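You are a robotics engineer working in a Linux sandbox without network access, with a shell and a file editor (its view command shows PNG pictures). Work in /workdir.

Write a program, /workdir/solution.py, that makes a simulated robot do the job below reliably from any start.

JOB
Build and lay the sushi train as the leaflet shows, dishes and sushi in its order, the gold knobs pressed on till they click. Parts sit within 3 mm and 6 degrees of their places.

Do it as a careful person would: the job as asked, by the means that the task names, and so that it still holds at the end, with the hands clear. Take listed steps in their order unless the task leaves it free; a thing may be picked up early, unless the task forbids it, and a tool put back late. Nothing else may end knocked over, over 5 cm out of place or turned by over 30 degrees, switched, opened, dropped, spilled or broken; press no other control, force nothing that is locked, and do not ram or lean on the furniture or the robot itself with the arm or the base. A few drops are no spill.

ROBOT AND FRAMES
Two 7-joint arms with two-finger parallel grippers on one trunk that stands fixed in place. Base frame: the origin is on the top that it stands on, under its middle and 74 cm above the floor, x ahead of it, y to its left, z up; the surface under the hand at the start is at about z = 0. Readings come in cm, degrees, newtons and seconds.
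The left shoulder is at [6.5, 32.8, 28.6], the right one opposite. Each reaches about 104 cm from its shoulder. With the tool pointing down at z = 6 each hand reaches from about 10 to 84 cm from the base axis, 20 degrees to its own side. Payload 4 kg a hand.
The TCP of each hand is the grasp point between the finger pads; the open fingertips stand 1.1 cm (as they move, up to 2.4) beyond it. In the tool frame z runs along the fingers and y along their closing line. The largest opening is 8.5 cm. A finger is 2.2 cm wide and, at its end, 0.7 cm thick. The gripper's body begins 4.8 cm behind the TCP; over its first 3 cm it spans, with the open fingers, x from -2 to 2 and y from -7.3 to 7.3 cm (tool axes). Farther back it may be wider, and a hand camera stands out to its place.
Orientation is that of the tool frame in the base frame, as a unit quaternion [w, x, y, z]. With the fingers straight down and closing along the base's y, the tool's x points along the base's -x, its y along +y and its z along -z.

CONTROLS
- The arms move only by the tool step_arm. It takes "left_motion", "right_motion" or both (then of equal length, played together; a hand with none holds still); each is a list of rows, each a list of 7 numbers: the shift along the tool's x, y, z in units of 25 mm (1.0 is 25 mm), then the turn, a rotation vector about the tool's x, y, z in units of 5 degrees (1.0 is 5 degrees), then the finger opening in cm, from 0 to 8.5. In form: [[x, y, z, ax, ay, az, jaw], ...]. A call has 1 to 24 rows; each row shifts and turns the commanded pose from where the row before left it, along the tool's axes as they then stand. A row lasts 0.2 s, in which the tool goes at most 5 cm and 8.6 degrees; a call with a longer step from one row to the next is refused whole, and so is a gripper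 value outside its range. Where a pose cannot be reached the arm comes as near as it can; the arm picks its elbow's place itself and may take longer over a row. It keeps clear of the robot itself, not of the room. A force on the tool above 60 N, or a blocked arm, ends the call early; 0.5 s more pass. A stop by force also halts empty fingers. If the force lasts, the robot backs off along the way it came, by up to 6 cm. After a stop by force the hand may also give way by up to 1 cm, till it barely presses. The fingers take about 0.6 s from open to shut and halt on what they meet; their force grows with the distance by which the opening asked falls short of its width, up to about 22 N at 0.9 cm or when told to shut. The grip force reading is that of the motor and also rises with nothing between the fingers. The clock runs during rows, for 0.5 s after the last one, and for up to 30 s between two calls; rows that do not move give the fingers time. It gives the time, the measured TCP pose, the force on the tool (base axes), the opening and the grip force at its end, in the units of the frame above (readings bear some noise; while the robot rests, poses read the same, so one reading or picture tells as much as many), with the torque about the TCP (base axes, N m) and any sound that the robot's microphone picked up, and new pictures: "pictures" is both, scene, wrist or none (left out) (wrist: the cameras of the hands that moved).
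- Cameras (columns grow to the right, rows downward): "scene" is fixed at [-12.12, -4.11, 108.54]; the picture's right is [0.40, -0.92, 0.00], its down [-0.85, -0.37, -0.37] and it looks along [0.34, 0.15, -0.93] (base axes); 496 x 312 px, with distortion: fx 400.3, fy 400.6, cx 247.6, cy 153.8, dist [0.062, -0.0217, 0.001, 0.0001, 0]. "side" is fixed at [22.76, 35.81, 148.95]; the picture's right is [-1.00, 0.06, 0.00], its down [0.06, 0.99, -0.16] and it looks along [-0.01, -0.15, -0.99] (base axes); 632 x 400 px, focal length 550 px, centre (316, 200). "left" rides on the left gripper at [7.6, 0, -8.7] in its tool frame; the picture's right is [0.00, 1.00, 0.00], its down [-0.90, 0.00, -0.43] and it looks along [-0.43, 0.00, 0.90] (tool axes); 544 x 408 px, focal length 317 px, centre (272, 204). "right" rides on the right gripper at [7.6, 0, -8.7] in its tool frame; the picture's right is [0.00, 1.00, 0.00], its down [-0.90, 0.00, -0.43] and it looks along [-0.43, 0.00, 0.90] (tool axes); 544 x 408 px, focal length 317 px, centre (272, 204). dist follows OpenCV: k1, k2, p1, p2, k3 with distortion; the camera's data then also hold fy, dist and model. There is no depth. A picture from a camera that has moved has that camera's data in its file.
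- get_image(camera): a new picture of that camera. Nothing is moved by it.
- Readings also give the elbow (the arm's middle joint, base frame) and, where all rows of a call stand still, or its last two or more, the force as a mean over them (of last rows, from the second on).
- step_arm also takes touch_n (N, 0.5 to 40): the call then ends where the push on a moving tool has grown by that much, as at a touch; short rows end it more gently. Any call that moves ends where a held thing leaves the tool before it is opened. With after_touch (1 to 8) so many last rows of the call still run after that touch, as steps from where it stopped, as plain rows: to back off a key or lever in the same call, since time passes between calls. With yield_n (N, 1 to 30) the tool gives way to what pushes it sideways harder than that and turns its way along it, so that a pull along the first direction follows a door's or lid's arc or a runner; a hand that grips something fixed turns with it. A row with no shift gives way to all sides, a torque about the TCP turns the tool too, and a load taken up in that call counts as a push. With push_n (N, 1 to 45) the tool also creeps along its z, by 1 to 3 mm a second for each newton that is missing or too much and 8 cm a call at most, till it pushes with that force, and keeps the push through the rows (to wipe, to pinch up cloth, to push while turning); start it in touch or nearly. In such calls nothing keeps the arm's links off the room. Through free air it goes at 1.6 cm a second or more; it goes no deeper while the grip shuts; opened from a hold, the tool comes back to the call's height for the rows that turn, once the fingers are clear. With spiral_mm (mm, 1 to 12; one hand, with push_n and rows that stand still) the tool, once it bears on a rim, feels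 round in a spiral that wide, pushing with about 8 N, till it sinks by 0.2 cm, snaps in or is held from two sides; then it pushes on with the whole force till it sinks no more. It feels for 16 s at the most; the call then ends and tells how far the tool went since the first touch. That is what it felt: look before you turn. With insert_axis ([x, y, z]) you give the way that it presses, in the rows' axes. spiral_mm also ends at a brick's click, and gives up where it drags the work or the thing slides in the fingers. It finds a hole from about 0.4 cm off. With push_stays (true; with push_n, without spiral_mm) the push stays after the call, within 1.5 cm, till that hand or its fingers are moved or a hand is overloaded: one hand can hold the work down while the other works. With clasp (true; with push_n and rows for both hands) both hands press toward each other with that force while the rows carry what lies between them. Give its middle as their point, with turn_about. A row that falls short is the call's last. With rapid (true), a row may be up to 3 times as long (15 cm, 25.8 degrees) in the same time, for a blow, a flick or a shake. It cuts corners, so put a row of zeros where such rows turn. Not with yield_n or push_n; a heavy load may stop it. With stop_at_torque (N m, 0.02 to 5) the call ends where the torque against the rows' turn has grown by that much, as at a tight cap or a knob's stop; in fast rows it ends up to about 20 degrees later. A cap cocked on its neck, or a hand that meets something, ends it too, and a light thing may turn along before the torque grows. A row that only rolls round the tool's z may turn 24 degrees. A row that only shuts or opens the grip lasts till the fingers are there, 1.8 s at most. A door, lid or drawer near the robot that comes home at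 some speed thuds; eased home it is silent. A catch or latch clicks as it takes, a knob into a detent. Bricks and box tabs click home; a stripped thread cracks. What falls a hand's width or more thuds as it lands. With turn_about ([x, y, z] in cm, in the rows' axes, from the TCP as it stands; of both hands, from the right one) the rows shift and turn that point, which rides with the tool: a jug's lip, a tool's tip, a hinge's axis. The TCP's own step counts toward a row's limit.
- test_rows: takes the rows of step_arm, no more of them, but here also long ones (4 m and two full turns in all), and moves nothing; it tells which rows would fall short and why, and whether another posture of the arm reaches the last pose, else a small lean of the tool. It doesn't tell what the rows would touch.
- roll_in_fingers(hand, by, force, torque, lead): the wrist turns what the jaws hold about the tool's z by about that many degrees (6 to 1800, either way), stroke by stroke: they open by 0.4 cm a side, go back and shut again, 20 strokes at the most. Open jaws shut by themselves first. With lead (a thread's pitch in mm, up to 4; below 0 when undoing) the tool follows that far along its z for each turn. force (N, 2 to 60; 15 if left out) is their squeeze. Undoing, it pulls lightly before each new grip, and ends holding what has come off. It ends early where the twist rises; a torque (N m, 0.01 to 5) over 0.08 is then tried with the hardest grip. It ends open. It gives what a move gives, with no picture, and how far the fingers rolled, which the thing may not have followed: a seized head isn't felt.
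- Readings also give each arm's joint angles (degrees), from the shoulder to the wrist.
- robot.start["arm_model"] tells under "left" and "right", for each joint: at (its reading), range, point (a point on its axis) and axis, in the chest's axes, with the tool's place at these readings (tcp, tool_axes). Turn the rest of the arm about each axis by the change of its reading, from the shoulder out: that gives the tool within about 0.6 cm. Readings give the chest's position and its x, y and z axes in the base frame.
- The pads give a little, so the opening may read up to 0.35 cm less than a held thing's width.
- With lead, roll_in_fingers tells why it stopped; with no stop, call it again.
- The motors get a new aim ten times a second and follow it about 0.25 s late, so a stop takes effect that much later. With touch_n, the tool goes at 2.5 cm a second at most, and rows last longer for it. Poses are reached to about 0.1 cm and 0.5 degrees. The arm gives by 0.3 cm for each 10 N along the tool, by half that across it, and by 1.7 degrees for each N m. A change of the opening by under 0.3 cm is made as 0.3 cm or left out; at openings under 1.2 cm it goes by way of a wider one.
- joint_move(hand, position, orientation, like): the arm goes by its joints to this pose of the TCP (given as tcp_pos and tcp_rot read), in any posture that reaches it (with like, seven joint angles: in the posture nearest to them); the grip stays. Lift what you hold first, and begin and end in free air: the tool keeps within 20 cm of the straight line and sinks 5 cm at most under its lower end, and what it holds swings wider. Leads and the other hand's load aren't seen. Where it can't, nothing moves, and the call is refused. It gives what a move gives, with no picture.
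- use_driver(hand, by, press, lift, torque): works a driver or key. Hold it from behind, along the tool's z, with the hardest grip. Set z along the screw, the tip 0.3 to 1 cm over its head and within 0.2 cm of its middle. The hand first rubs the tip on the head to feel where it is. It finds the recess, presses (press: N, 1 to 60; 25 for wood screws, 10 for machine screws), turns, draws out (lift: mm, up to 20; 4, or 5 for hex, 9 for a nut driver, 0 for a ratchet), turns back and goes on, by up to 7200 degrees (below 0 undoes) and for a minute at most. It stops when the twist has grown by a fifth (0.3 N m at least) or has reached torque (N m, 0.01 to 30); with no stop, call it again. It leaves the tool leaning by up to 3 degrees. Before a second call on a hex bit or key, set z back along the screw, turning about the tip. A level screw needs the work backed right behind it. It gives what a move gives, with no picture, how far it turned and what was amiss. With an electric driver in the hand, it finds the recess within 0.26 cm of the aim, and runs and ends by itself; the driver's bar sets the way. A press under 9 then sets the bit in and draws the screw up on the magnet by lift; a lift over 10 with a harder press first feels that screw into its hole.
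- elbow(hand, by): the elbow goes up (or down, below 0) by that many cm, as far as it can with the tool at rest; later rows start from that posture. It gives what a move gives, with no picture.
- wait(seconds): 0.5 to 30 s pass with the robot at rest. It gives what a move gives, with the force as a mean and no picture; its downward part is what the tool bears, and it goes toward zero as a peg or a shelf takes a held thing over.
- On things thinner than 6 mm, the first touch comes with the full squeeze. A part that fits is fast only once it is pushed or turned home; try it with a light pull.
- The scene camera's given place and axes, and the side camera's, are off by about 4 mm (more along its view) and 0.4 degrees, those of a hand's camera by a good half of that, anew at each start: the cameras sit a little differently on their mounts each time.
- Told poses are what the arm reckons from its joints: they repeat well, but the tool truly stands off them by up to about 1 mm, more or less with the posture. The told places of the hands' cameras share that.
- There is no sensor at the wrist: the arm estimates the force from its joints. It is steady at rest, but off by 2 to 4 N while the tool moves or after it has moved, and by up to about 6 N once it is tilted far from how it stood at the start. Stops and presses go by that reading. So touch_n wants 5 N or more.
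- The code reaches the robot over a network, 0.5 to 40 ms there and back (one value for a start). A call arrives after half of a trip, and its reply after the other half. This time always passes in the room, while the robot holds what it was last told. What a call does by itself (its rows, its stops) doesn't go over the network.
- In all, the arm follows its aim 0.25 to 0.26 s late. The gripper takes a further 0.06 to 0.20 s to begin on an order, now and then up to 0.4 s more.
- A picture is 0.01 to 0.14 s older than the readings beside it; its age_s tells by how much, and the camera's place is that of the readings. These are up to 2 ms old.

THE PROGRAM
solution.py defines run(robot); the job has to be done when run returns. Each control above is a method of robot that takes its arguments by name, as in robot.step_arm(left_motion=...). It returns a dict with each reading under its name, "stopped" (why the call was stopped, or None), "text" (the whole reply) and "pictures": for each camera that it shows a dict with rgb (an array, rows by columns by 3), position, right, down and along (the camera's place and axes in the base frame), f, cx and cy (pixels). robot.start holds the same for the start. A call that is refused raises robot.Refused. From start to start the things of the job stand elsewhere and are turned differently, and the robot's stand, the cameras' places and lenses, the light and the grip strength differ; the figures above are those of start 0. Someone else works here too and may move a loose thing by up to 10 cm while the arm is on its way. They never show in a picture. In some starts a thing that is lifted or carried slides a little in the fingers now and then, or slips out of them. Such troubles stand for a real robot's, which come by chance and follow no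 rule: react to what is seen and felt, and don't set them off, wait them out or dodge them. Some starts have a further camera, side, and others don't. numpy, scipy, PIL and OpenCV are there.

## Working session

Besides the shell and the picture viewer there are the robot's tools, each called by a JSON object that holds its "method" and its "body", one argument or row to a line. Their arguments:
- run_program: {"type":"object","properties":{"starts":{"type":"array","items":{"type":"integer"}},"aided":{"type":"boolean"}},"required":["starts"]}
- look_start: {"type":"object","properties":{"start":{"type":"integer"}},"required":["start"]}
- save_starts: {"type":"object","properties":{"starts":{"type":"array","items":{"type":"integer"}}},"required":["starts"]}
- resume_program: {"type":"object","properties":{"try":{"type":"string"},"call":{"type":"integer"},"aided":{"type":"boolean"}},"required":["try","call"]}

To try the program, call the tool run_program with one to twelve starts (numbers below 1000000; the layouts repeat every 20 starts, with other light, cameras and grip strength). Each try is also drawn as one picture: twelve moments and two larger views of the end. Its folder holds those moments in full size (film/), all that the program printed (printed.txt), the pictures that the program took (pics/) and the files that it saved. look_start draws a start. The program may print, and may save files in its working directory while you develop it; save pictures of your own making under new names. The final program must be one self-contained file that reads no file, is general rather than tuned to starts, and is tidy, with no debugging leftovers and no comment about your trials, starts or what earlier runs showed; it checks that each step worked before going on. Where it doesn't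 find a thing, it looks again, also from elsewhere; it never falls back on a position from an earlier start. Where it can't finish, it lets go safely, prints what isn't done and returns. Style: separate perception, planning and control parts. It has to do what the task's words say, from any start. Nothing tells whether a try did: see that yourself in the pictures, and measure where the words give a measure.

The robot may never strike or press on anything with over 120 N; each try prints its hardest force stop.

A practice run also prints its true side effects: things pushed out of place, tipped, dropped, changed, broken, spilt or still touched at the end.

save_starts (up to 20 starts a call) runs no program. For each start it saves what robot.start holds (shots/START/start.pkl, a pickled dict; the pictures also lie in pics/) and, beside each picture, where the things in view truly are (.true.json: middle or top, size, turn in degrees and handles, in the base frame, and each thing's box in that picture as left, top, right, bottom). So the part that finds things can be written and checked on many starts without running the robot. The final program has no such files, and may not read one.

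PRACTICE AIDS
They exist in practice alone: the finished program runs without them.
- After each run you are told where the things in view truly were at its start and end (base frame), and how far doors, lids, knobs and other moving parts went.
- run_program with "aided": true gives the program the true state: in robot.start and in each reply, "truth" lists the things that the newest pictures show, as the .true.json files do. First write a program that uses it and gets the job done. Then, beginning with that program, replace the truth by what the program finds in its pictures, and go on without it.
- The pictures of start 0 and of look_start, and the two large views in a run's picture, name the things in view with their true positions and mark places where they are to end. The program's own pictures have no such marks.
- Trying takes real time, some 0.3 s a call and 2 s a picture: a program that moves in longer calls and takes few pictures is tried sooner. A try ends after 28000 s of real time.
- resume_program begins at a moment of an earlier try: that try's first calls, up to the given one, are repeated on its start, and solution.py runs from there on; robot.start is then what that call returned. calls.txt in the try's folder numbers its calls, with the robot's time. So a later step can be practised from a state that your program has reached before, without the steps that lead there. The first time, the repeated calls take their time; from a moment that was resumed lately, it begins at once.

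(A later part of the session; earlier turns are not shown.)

{"method": "run_program", "body": {
  "starts": [20],
  "aided": true
}}

```text
start 20: the program ran to its end; ended at 50 s after 49 calls; force stops 0; side effects: none; picture: runs/016_start20/film.png
truly, at the start (base frame, cm): mini soy flask middle [22.0, 12.5, 3.5], turned 50.0 degrees; sign post middle [36.8, 40.5, 7.1], turned -90.0 degrees; red post sleeve middle [40.2, 43.0, 3.2], turned 179.0 degrees; sign post middle [36.8, 34.3, 7.1], turned -90.0 degrees; red post sleeve middle [33.7, 44.8, 3.2], turned 67.0 degrees; slip-on sushi sign middle [46.1, 43.0, 4.0], turned -104.0 degrees; red footed dish middle [31.9, -26.0, 2.4], turned 104.0 degrees; egg nigiri middle [38.8, -21.7, 2.5], turned -145.0 degrees; blue footed dish middle [17.5, -0.4, 1.1], turned -70.0 degrees; carrot nigiri middle [46.7, -7.0, 2.5], turned 169.0 degrees; white footed dish middle [37.8, -14.7, 2.4], turned -131.0 degrees; seaweed roll middle [48.4, -28.8, 2.5], turned -65.0 degrees; green footed dish middle [24.3, -14.0, 2.4], turned -7.0 degrees; beetroot nigiri middle [43.9, -16.0, 2.5], turned -13.0 degrees; black footed dish middle [18.1, -18.9, 1.7], turned -149.0 degrees; cucumber nigiri middle [43.5, -28.9, 2.5], turned 76.0 degrees
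truly, at the end (base frame, cm): mini soy flask middle [22.0, 12.5, 3.5], turned 50.0 degrees; sign post middle [36.8, 40.5, 7.1], turned -90.0 degrees; red post sleeve middle [40.2, 43.0, 3.2], turned 179.0 degrees; sign post middle [36.8, 34.3, 7.1], turned -90.0 degrees; red post sleeve middle [33.7, 44.8, 3.2], turned 67.0 degrees; slip-on sushi sign middle [46.1, 43.0, 4.0], turned -104.0 degrees; red footed dish middle [31.9, -26.0, 2.4], turned 104.0 degrees; egg nigiri middle [38.8, -21.7, 2.5], turned -145.0 degrees; blue footed dish middle [17.5, -0.4, 1.1], turned -70.0 degrees; carrot nigiri middle [46.7, -7.0, 2.5], turned 169.0 degrees; white footed dish middle [37.8, -14.7, 2.4], turned -131.0 degrees; seaweed roll middle [48.4, -28.8, 2.5], turned -65.0 degrees; green footed dish middle [24.3, -14.0, 2.4], turned -7.0 degrees; beetroot nigiri middle [43.9, -16.0, 2.5], turned -13.0 degrees; black footed dish middle [18.1, -18.9, 1.7], turned -149.0 degrees; cucumber nigiri middle [43.5, -28.9, 2.5], turned 76.0 degrees
int angles', 'left_mean force', 'left_tcp_pos', 'left_tcp_rot', 'left_torque', 'pictures', "right joints allow a turn about the tool's z of", 'right_contact_force', 'right_elbow', 'right_grip_width', 'right_gripper_force', 'right_joint angles', 'right_mean force', 'right_tcp_pos', 'right_tcp_rot', 'right_torque', 'stopped', 'text', 'truth']
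clock: 1.1
left_tcp_pos: [34.48, 30.37, 37.97]
left_tcp_rot: [0.0, 0.0, 1.0, 0.0]
left_contact_force: [0.0, 0.0, 0.0]
left_mean force: [0.0, 0.0, 0.0]
left_torque: [0.0, 0.0, 0.0]
left_grip_width: 8.51
left_gripper_force: 0.0
left_joint angles: [106.6, -30.6, 62.0, 98.2, 27.0, 96.5, 135.1]
left_elbow: [12.8, 52.79, 65.08]
right_tcp_pos: [37.51, -3.03, 30.1]
right_tcp_rot: [0.001, 0.0, 1.0, -0.001]
right_contact_force: [0.3, 0.4, 0.4]
right_mean force: [0.31, 0.32, 0.35]
right_torque: [-0.08, -0.03, -0.02]
right_grip_width: 3.28
right_gripper_force: 0.1
right_joint angles: [50.0, 17.9, 9.1, 86.2, -2.8, 76.2, 139.4]
right_elbow: [14.8, -23.4, 68.59]
right joints allow a turn about the tool's z of: [360.0, -40.0]
chest position: [0.02, -0.01, 28.58]
chest axes: [[1.0, 0.0, 0.0], [0.0, 1.0, 0.0], [0.0, 0.0, 1.0]]
test_rows ['stopped', 'text', 'every row is in reach', 'truth', 'pictures'] None every row is in reach
get_image ['stopped', 'text', 'taken', 'truth', 'pictures'] None taken
wait ['stopped', 'text', 'clock', 'right_tcp_pos', 'right_tcp_rot', 'right_contact_force', 'right_mean force', 'right_torque', 'right_grip_width', 'right_gripper_force', 'right_joint angles', 'right_elbow', 'chest position', 'chest axes', 'truth', 'pictures'] 2.3 clock: 2.3
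left_tcp_pos: [34.48, 30.37, 37.97]
left_tcp_rot: [0.0, 0.0, 1.0, 0.0]
left_contact_force: [0.0, 0.0, 0.0]
left_mean force: [0.02, -0.01, 0.0]
left_torque: [0.0, 0.0, 0.0]
left_grip_width: 
1.95 (3.2, 1.96, 0.1) (1.96, 0.0) (1.96, 0.0)
1.62 (6.5, 1.67, 0.0) (1.67, 0.1) (1.67, 0.1)
1.33 (9.8, 1.36, 0.1) (1.36, 0.0) (1.36, 0.1)
3.3 (12.8, 3.28, 0.0) (3.28, 0.1) (3.28, 0.2)
1.43 (15.8, 1.47, 0.0) (1.47, 0.1) (1.47, 0.1)
1.95 (18.8, 1.96, 0.1) (1.96, 0.1) (1.96, 0.0)
1.62 (22.1, 1.67, 0.0) (1.67, 0.1) (1.67, 0.1)
1.3 (25.4, 1.28, 0.0) (1.28, 0.1) (1.28, 0.1)
1.62 (28.7, 1.67, 0.1) (1.67, 0.1) (1.67, 0.1)
1.5 (31.5, 1.67, 0.0) (1.67, 0.0) (1.67, 0.0)
1.4 (34.8, 1.36, 0.0) (1.36, 0.1) (1.36, 0.1)
1.3 (37.6, 1.36, 0.1) (1.36, 0.1) (1.36, 0.0)
1.62 (40.9, 1.67, 0.1) (1.67, 0.0) (1.67, 0.1)
1.45 (44.2, 1.36, 0.0) (1.36, 0.1) (1.36, 0.1)
1.62 (47.5, 1.67, 0.1) (1.67, 0.1) (1.67, 0.0)
```

```bash
cd /workdir && wc -l src/*.py && cat build.sh && ls x
```

```text
    20 src/00_head.py
   147 src/10_geometry.py
   138 src/20_robot_model.py
    35 src/30_site_model.py
   173 src/35_part_model.py
   252 src/40_views.py
   112 src/45_paints.py
   242 src/50_finding.py
   115 src/55_eyes.py
   363 src/60_planning.py
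    77 src/70_control.py
   331 src/75_skills.py
    80 src/80_job.py
  2085 total
#!/bin/bash
cd /workdir; python3 - "$@" <<'P'
import glob,sys
files=sorted(glob.glob('src/[0-9]*.py'))+sys.argv[1:]
open('solution.py','w').write('\n\n\n'.join(open(f).read().strip('\n') for f in files)+'\n')
P
python3 -c "import solution"
common.py
e1.py
e2.py
e3.py
e4.py
e5.py
e6.py
e7.py
e8.py
log.py
```

```bash
cd /workdir && cat src/00_head.py src/70_control.py src/80_job.py
```

```text
"""Build and lay the sushi train as its leaflet shows.

Lengths are in cm and angles in degrees; a pose is a 4 x 4 matrix in the robot's base frame.
The parts of this file: geometry, models, perception, planning, control and the job itself.
"""
from collections import namedtuple
from functools import lru_cache
from itertools import product

import cv2
import numpy as np
from scipy.spatial.transform import Rotation


class Setback(Exception):
    """A step did not work out; it may be tried again after a new look."""


class NoWay(Setback):
    """Nothing can be planned with things standing as they do."""
# ======================================================================================
# Control: moving the arms and the grippers
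# ======================================================================================

class Arms:
    """Commands to the robot, and its latest readings."""

    def __init__(self, robot):
        self.robot, self.reply = robot, dict(robot.start)
        self.jaw = {hand: OPEN for hand in HANDS}
        self.refused = {hand: [] for hand in HANDS}
        self.sounds = ''

    def call(self, control, **arguments):
        try:
            reply = getattr(self.robot, control)(**arguments)
        except self.robot.Refused as refusal:
            raise Setback(f'{control} was refused: {refusal}')
        self.reply.update(reply)
        self.sounds += ' ' + str(reply.get('heard') or '')
        return reply['stopped']

    def tool(self, hand):
        w, x, y, z = self.reply[hand + '_tcp_rot']
        return shift(*self.reply[hand + '_tcp_pos']) @ spin(Rotation.from_quat([x, y, z, w]).as_rotvec(degrees=True))

    def joints(self, hand):
        return np.array(self.reply[hand + '_joint angles'], float)

    def width(self, hand):
        return self.reply[hand + '_grip_width']

    def height(self, hand):
        return self.reply[hand + '_tcp_pos'][2]

    def holds(self, hand, width):
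        """Whether the fingers press on something of about this width."""
        return self.reply[hand + '_gripper_force'] > 0.8 and 0.6 * width < self.width(hand) < width + 0.4

    def play(self, hand, rows, **options):
        """Send rows of a shift and a turn in the tool's axes; tells why they were stopped, if they were."""
        rows = [[*map(float, np.r_[row[:3] / 2.5, row[3:] / 5]), float(self.jaw[hand])] for row in np.array(rows)]
        return self.call('step_arm', **{hand + '_motion': rows}, **options)

    def rows_to(self, hand, goal, step):
        start = self.tool(hand)
        way, twist = origin(goal) - origin(start), rotation_between(start, goal)
        count = int(np.clip(np.ceil(max(np.linalg.norm(way) / step, np.linalg.norm(twist) / 7)), 1, 23))
        return [np.r_[way @ (start @ spin(twist * k / count))[:3, :3], twist] / count for k in range(count)]

    def glide(self, hand, goal, step=2.5, **options):
        """Move the tool along a straight line."""
        return self.play(hand, self.rows_to(hand, goal, step) + [np.zeros(6)], **options)

    def pause(self, hand, rows=1, **options):
        return self.play(hand, np.zeros((rows, 6)), **options)

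    def lower(self, hand, goal, step=0.15, force=5.0, **options):
        """Move towards a pose until the hand feels a touch; tells how far above the pose it stopped."""
        self.glide(hand, goal, step, touch_n=force, **options)
        return self.height(hand) - goal[2, 3]

    def swing(self, stance):
        """Move by the joints into a stance."""
        x, y, z, w = Rotation.from_matrix(stance.tool[:3, :3]).as_quat().tolist()
        try:
            stopped = self.call('joint_move', hand=stance.hand, position=origin(stance.tool).tolist(),
                                orientation=[w, x, y, z], like=stance.joints.tolist())
        except Setback:
            self.refused[stance.hand].append(stance.joints)
            raise
        if stopped:
            raise Setback(f'the {stance.hand} arm was stopped: {stopped}')

    def set_jaw(self, hand, opening, **options):
        self.jaw[hand] = float(np.clip(opening, 0, OPEN))
        self.pause(hand, 2, **options)
# ======================================================================================
# The job
# ======================================================================================

Step = namedtuple('Step', 'part place travel')
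Step.__doc__ = """place: the part's final pose in the base's frame; travel: how far it slides in to get there."""

MENU = (('red', 'egg'), ('blue', 'carrot'), ('white', 'roll'), ('green', 'beetroot'), ('black', 'cucumber'))
POST_TOP, DISH_FLOOR = DECK_TOP + POST.height, 7.0
ATTEMPTS = 12


def leaflet_steps():
    """The leaflet's steps in their order; its dishes and sushi run from left to right."""
    def step(name, kind, spot, foot, mouth):
        return Step(Part(name, kind), shift(*spot, foot + kind.height / 2) @ turn('z', 90), mouth - foot)

    posts = (('left', (0, POST_Y)), ('right', (0, -POST_Y)))
    steps = [step('soy flask', FLASK, (0, 0), DECK_TOP, DECK_TOP + 0.4)]
    steps += [step(f'{side} post', POST, spot, DECK_TOP, SOCKET_TOP) for side, spot in posts]
    steps += [step(f'{side} sleeve', SLEEVE, spot, SOCKET_TOP, POST_TOP) for side, spot in posts]
    steps += [step('sign', SIGN, (0, 0), SOCKET_TOP + SLEEVE.height, POST_TOP)]
    steps += [step(f'{side} knob', KNOB, spot, POST_TOP - 1.2, POST_TOP) for side, spot in posts]
    steps += [step(f'{paint} dish', dish_kind(paint), seat, BELT_TOP, SEAT_TOP) for (paint, _), seat in zip(MENU, SEATS)]
    steps += [step(f'{sushi} sushi', ROLL if sushi == 'roll' else nigiri_kind(sushi), seat, DISH_FLOOR, DISH_FLOOR + 0.5)
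              for (_, sushi), seat in zip(MENU, SEATS)]
    return steps


def advance(worker, step):
    """Do the next thing that brings a part nearer to its place."""
    part = step.part
    if not part.inspected and (tilt_of(part.pose) > 1 or worker.scene.near_step(part, part.pose)):
        worker.inspect(part)
    elif tilt_of(part.pose) > 1:
        worker.set_upright(part)
    else:
        try:
            worker.fit(step)
        except NoWay:
            worker.put_aside() if worker.grasp else worker.set_upright(part)
        else:
            worker.check_place(step, worker.last_hand)


def carry_out(worker, step):
    """Work at a step until it is seen to be done, or the attempts are used up."""
    part, near = step.part, None
    for _ in range(ATTEMPTS):
        try:
            worker.put_aside()
            if worker.eyes.missing():
                worker.search(near)
            if part.pose is None:
                raise Setback(f'the {part.name} is not found')
            near = origin(part.pose)
            advance(worker, step)
        except Setback as setback:
            print(f'{part.name}: {setback}')
            if part.pose is None:
                near = origin(worker.arms.tool(worker.last_hand))
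        if part.done:
            return
    raise Setback(f'the {part.name} could not be put in its place')


def run(robot):
    scene, steps = Scene(), leaflet_steps()
    scene.parts = [step.part for step in steps]
    worker = Worker(robot, scene)
    try:
        worker.get_to_know_site()
        for step in steps:
            carry_out(worker, step)
    except Setback as setback:
        print(f'giving up: {setback}')
    if scene.board is not None:
        worker.withdraw()
    undone = [part.name for part in scene.parts if not part.done]
    print('not done: ' + ', '.join(undone) if undone else 'the sushi train is built and laid')
```

```bash
cd /workdir && cat src/75_skills.py
```

```text
# ======================================================================================
# Control: looking, picking and placing
# ======================================================================================

SURVEYS = (((10, 33), (-12, 33), (-13, 4), (13, 9)),
           ((0, 43), (-18, 19), (0, 0), (15, 22)),
           ((-20, 40), (-22, 3), (-2, 18), (16, 42)))
TRIAL_OFFSETS = np.array([(0, 0), (1, 0), (-1, 0), (0, 0.9), (0, -0.9), (2, 0), (-2, 0), (1, 0.9), (-1, -0.9),
                          (1, -0.9), (-1, 0.9), (3, 0), (-3, 0), (0, 1.8), (0, -1.8)]) * 0.14


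class Worker:
    """The skills of the two hands. Each leaves the hands in free air, also when it fails."""

    def __init__(self, robot, scene):
        self.scene, self.arms = scene, Arms(robot)
        self.eyes = Eyes(self.arms, scene)
        self.planner = Planner(scene, self.arms, self.parked_joints)
        self.router = Planner(scene, self.arms, self.arms.joints)
        self.parkings, self.grasp, self.last_hand = {}, None, HANDS[0]

    # ---- getting about

    def parked_joints(self, hand):
        return self.parkings[hand].joints if hand in self.parkings else None

    def move(self, stance):
        """Swing along a clear route, with whatever the hand holds."""
        spheres = hand_spheres(self.arms.width(stance.hand))
        loaded = self.grasp and self.grasp.hand == stance.hand
        if loaded:
            spheres = np.vstack([spheres, load_spheres(self.grasp.part.kind, self.grasp.hold)])
        for node in self.router.route(stance, spheres):
            self.arms.swing(node)
            if loaded:
                self.check_hold()

    def park(self, hand):
        self.parkings[hand] = self.planner.parking(hand)
        if distance(self.arms.tool(hand), self.parkings[hand].tool) > 1:
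            self.move(self.parkings[hand])

    def go(self, stance):
        """Get the other hand out of the way, then move."""
        self.park(other(stance.hand))
        self.last_hand = stance.hand
        self.move(stance)

    def rise(self, hand, height=HOVER, **options):
        self.arms.glide(hand, raised(self.arms.tool(hand), height), 1.5, **options)

    # ---- looking

    def shoot(self, hand):
        self.arms.pause(hand, pictures='wrist')
        return self.eyes.shot(hand)

    def look(self, stance):
        self.go(stance)
        return self.eyes.note(self.shoot(stance.hand))

    def survey(self, targets, hands):
        """Shots from well above these points, and above their mirror images on the right half of the board."""
        for hand in hands:
            for x, y in targets:
                target = apply(self.scene.board, [x, SIDE[hand] * y, BOARD_TOP])
                for _ in range(2):
                    try:
                        self.go(self.planner.viewpoint(target, 29, (hand,), 8, (160, 180, 200)))
                    except Setback:
                        continue
                    yield self.shoot(hand)
                    break

    def get_to_know_site(self):
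        """Find the board, then look the whole work place over with both hands."""
        arms, eyes = self.arms, self.eyes
        shots = [eyes.shot(hand) for hand in HANDS]
        for hand in HANDS:
            if arms.height(hand) > 25:
                arms.glide(hand, raised(arms.tool(hand), 24 - arms.height(hand)), 4.0, pictures='scene')
        for _ in range(3):
            if eyes.overview():
                break
            for hand in HANDS:
                arms.glide(hand, shift(0, 6 * SIDE[hand]) @ arms.tool(hand), pictures='scene', touch_n=10)
        else:
            raise Setback('the green board is not seen')
        for targets in SURVEYS:
            shots += self.survey(targets, HANDS[::-1])
            try:
                return eyes.learn_site(shots)
            except Setback as setback:
                print(f'looking again, as {setback}')
        raise Setback('the work place is not recognised')

    def search(self, near=None):
        """Look for the parts whose place is unknown: first round a point, then all over."""
        eyes = self.eyes
        eyes.find(CLEAR)
        if near is not None and eyes.missing():
            self.arms.set_jaw(self.last_hand, OPEN)
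            self.look(self.planner.viewpoint(np.r_[near[:2], BOARD_TOP], 27, best_slant=5))
            eyes.find(CLEAR)
        for targets in SURVEYS:
            if eyes.missing():
                for shot in self.survey(targets, (self.last_hand, other(self.last_hand))):
                    eyes.note(shot)
                    eyes.find(CLEAR)
                    if not eyes.missing():
                        return
                eyes.find(FOUND)

    def inspect(self, part):
        """Look closely at a part from two sides, to tell how it lies."""
        centre, reach = origin(part.pose), 17 + 4 * (part.radius > 3)
        first = self.planner.viewpoint(centre, reach, best_slant=25, part=part)
        sights = [self.look(first)]
        if part.pose is not None:
            seen_from = centre - origin(sights[0].view.camera)
            sights.append(self.look(self.planner.viewpoint(centre, reach, (first.hand,), 35, apart=[seen_from], part=part)))
        if part.pose is None:
            raise Setback(f'the {part.name} is not where it was seen')
        self.eyes.inspect(part, sights)
        part.inspected = True

    # ---- picking

    def pick(self, grasp, lift=HOVER):
        """Take a part, after a last look from right above it."""
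        arms, part, hand = self.arms, grasp.part, grasp.hand
        arms.set_jaw(hand, grasp.opening)
        sight = self.look(grasp.hover)
        planned = raised(grasp.hover.tool, -HOVER) @ grasp.hold
        pose = None if part.pose is None else self.eyes.track(part, planned, self.eyes.sights[-3:] if tilt_of(planned) > 1 else [sight])
        if pose is None:
            part.pose, self.eyes.sights = None, [sight]
            raise Setback(f'the {part.name} is not where it was seen')
        if distance(pose, planned) > 0.7:
            part.pose, part.inspected = pose, False
            raise Setback(f'the {part.name} is a little off from where it was seen')
        tool = pose @ inverse(grasp.hold)
        self.eyes.forget()
        arms.glide(hand, raised(tool, min(HOVER - 0.5, 3.5)), 1.5)
        self.close_on(grasp, tool, raised(tool, HOVER))
        self.rise(hand, lift)
        self.check_hold()

    def close_on(self, grasp, tool, retreat):
        """Bring the open fingers round a part and close them; if that fails, go back."""
        arms, part, hand = self.arms, grasp.part, grasp.hand
        part.inspected = False
        blocked = arms.glide(hand, tool, 0.4, touch_n=7) and distance(arms.tool(hand), tool) > 0.2
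        if not blocked:
            arms.set_jaw(hand, grasp.width - part.kind.squeeze)
            if arms.holds(hand, grasp.width):
                miss = inverse(arms.tool(hand)) @ tool
                hold = shift(miss[0, 3], 0, miss[2, 3]) @ turn('y', rotation_between(np.eye(4), miss)[1]) @ grasp.hold
                self.grasp, part.pose = grasp._replace(hold=hold), None
                return
            arms.set_jaw(hand, grasp.opening)
        arms.glide(hand, retreat, 1.5)
        raise Setback(f'the fingers {"were blocked at" if blocked else "missed"} the {part.name}')

    def check_hold(self):
        grasp = self.grasp
        if not self.arms.holds(grasp.hand, grasp.width):
            self.grasp = None
            self.eyes.forget()
            raise Setback(f'the {grasp.part.name} has slipped out of the fingers')

    # ---- placing

    def carry(self, placements, rise):
        """Take the held part above the best placement, and look at it and at what lies below."""
        grasp = self.grasp
        stance = self.planner.delivery(grasp, placements, rise)
        self.go(stance)
        shot = self.shoot(grasp.hand)
        self.check_hold()
        hold, before, after = self.eyes.hold(grasp, shot)
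        return stance, self.eyes.note(shot, placed(shot.tool @ grasp.hold, grasp.part.kind.solids))

    def release(self, pose, lift=HOVER):
        """Let go of the held part, which should then be at a pose, and look at it from above."""
        grasp, self.grasp = self.grasp, None
        self.arms.set_jaw(grasp.hand, max(grasp.width + RELEASE, 1.5))
        grasp.part.pose = levelled(grasp.part.kind, pose)
        self.eyes.forget()
        self.rise(grasp.hand, lift)

    def set_down(self, placements):
        """Put the held part down on the board."""
        grasp, arms = self.grasp, self.arms
        stance, _ = self.carry(placements, HOVER)
        tool = raised(stance.tool, -HOVER)
        arms.glide(grasp.hand, raised(tool, 1.2), 0.8, touch_n=8)
        arms.lower(grasp.hand, raised(tool, -0.1 if grasp.part.kind.squeeze < 0.4 else -0.5))
        pose = tool @ grasp.hold
        if tilt_of(pose) < 45:
            pose = shift(*pose[:2, 3], BOARD_TOP + grasp.part.kind.height / 2) @ turn('z', heading_of(pose[:3, 0]))
        self.release(pose)

    def hand_over(self):
        """Pass the sign from the hand that holds it by its edges to the other, which takes it by its faces."""
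        arms, given = self.arms, self.grasp
        part, giver, taker, width = given.part, given.hand, other(given.hand), SIGN.grips[0].width
        offer, hold = self.planner.handover(given)
        self.go(offer)
        pose = arms.tool(giver) @ given.hold
        arms.set_jaw(taker, width + 2.5)
        hover = self.router.stance(taker, (pose @ inverse(hold) @ shift(z=-HOVER))[None])
        try:
            part.pose = pose
            self.move(hover)
            part.pose = None
            seen = Judge(part, [self.eyes.note(self.shoot(taker))], self.scene, origin(pose)).polished(pose)
            self.check_hold()
            if seen.quality > FOUND:
                pose = seen.pose
            self.close_on(Grasp(part, taker, hold, width, width + 2.5, hover), pose @ inverse(hold), hover.tool)
            arms.set_jaw(giver, given.width + 1.6)
            arms.glide(giver, arms.tool(giver) @ shift(z=-HOVER), 1.5)
            part.pose = pose
            self.park(giver)
        finally:
            part.pose = None
        self.check_hold()

    def set_upright(self, part):
        """Stand a part up on a free spot of the board, or at least bring it a step nearer to that."""
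        near = origin(part.pose)
        if part.kind is SIGN and tilt_of(part.pose) > 45:
            self.pick(self.planner.grasp(part, end_grips(SIGN)))
            self.hand_over()
            placements = self.planner.restings(part, near)
        else:
            grasp, placements = self.planner.righting(part)
            self.pick(grasp)
        self.set_down(placements)

    def feel_in(self, seat, travel):
        """Lower the held part into the mouth of its place; where it meets the rim, try a little beside."""
        arms, hand = self.arms, self.grasp.hand
        bite, ways = min(travel, 1.2), turn('z', heading_of(seat[:3, 1]) - 90)[:3, :2]
        for offset in TRIAL_OFFSETS:
            aim = shift(*ways @ offset) @ seat
            arms.glide(hand, raised(aim, travel + 0.45), 0.6, touch_n=8)
            short = arms.lower(hand, raised(aim, travel - bite))
            self.check_hold()
            if short < 0.45:
                return aim
            self.rise(hand, 0.4)
        arms.glide(hand, raised(seat, travel + 2))
        raise Setback(f'the {self.grasp.part.name} does not go into its place')

    def fit(self, step):
        """Pick a part up and put it into its place on the base."""
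        arms, scene, part = self.arms, self.scene, step.part
        rise = step.travel + 2.5
        beside = distance(part.pose, scene.base @ step.place) < step.travel + 1
        self.pick(self.planner.grasp(part, part.kind.grips, fittings(part.kind, scene.base @ step.place), rise),
                  max(HOVER, rise * beside))
        hand, planned_base = self.grasp.hand, scene.base
        stance, sight = self.carry(fittings(part.kind, scene.base @ step.place), rise)
        self.eyes.fit_base(sight)
        seat = scene.base @ inverse(planned_base) @ raised(stance.tool, -rise)
        arms.sounds = ''
        if step.travel > 1:
            seat = self.feel_in(seat, step.travel)
        if arms.height(hand) > seat[2, 3] + 1.2:
            arms.glide(hand, raised(seat, 0.9), 0.6, touch_n=8)
        if part.kind is KNOB:
            arms.lower(hand, raised(seat, -0.5), force=14)
        else:
            arms.lower(hand, raised(seat, 0.0 if part.kind.squeeze < 0.4 else -0.3))
        self.check_hold()
        self.release(scene.base @ step.place, max(HOVER, rise - part.kind.height / 2))
        if part.kind is KNOB and 'snap' not in arms.sounds:
            self.press_home(hand, part)

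    def press_home(self, hand, knob):
        """Press a knob down on its post with the shut fingers until it clicks."""
        arms = self.arms
        top = apply(knob.pose, [0, 0, KNOB.height / 2 + fingertip(0)])
        heading = heading_of(arms.tool(hand)[:3, 1]) - 90
        tool = shift(*top) @ turn('z', heading) @ DOWN
        arms.set_jaw(hand, 0)
        arms.glide(hand, raised(tool, 2.0))
        arms.lower(hand, raised(tool, -1.0), force=28)
        self.rise(hand)
        arms.set_jaw(hand, KNOB.grips[0].width + RELEASE)
        if 'snap' not in arms.sounds:
            print('a knob was pressed home, but no click was heard')

    def check_place(self, step, hand):
        """Whether a part is seen to sit in its place."""
        part = step.part
        part.done = True
        sight = self.eyes.note(self.shoot(hand))
        self.eyes.fit_base(sight)
        goal = self.scene.base @ step.place
        match = Judge(part, [sight], self.scene, origin(goal)).tracked(goal)
        twist = wrap(heading_of(match.pose[:3, 0]) - heading_of(goal[:3, 0]), 180)
        part.done = match.quality > -1 and distance(match.pose, goal) < 5
        return part.done, match, goal

    def put_aside(self):
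        """Set down whatever is held, the way it is held."""
        if self.grasp:
            self.check_hold()
            grasp, tool = self.grasp, self.arms.tool(self.grasp.hand)
            try:
                self.set_down(self.planner.restings(grasp.part, origin(tool)))
            except NoWay:
                self.set_down(self.planner.restings(grasp.part, origin(tool), (DOWN @ grasp.hold)[2, :3]))

    def withdraw(self):
        """Let go safely and take both hands clear."""
        for action in (self.put_aside, self.put_straight_down, lambda: self.park(self.last_hand),
                       lambda: self.park(other(self.last_hand))):
            try:
                action()
            except Setback as setback:
                print(f'while withdrawing: {setback}')

    def put_straight_down(self):
        if self.grasp:
            hand, tool = self.grasp.hand, self.arms.tool(self.grasp.hand)
            self.arms.lower(hand, moved_to(tool, [*tool[:2, 3], 2.5]), 0.5)
            self.release(self.arms.tool(hand) @ self.grasp.hold)
```

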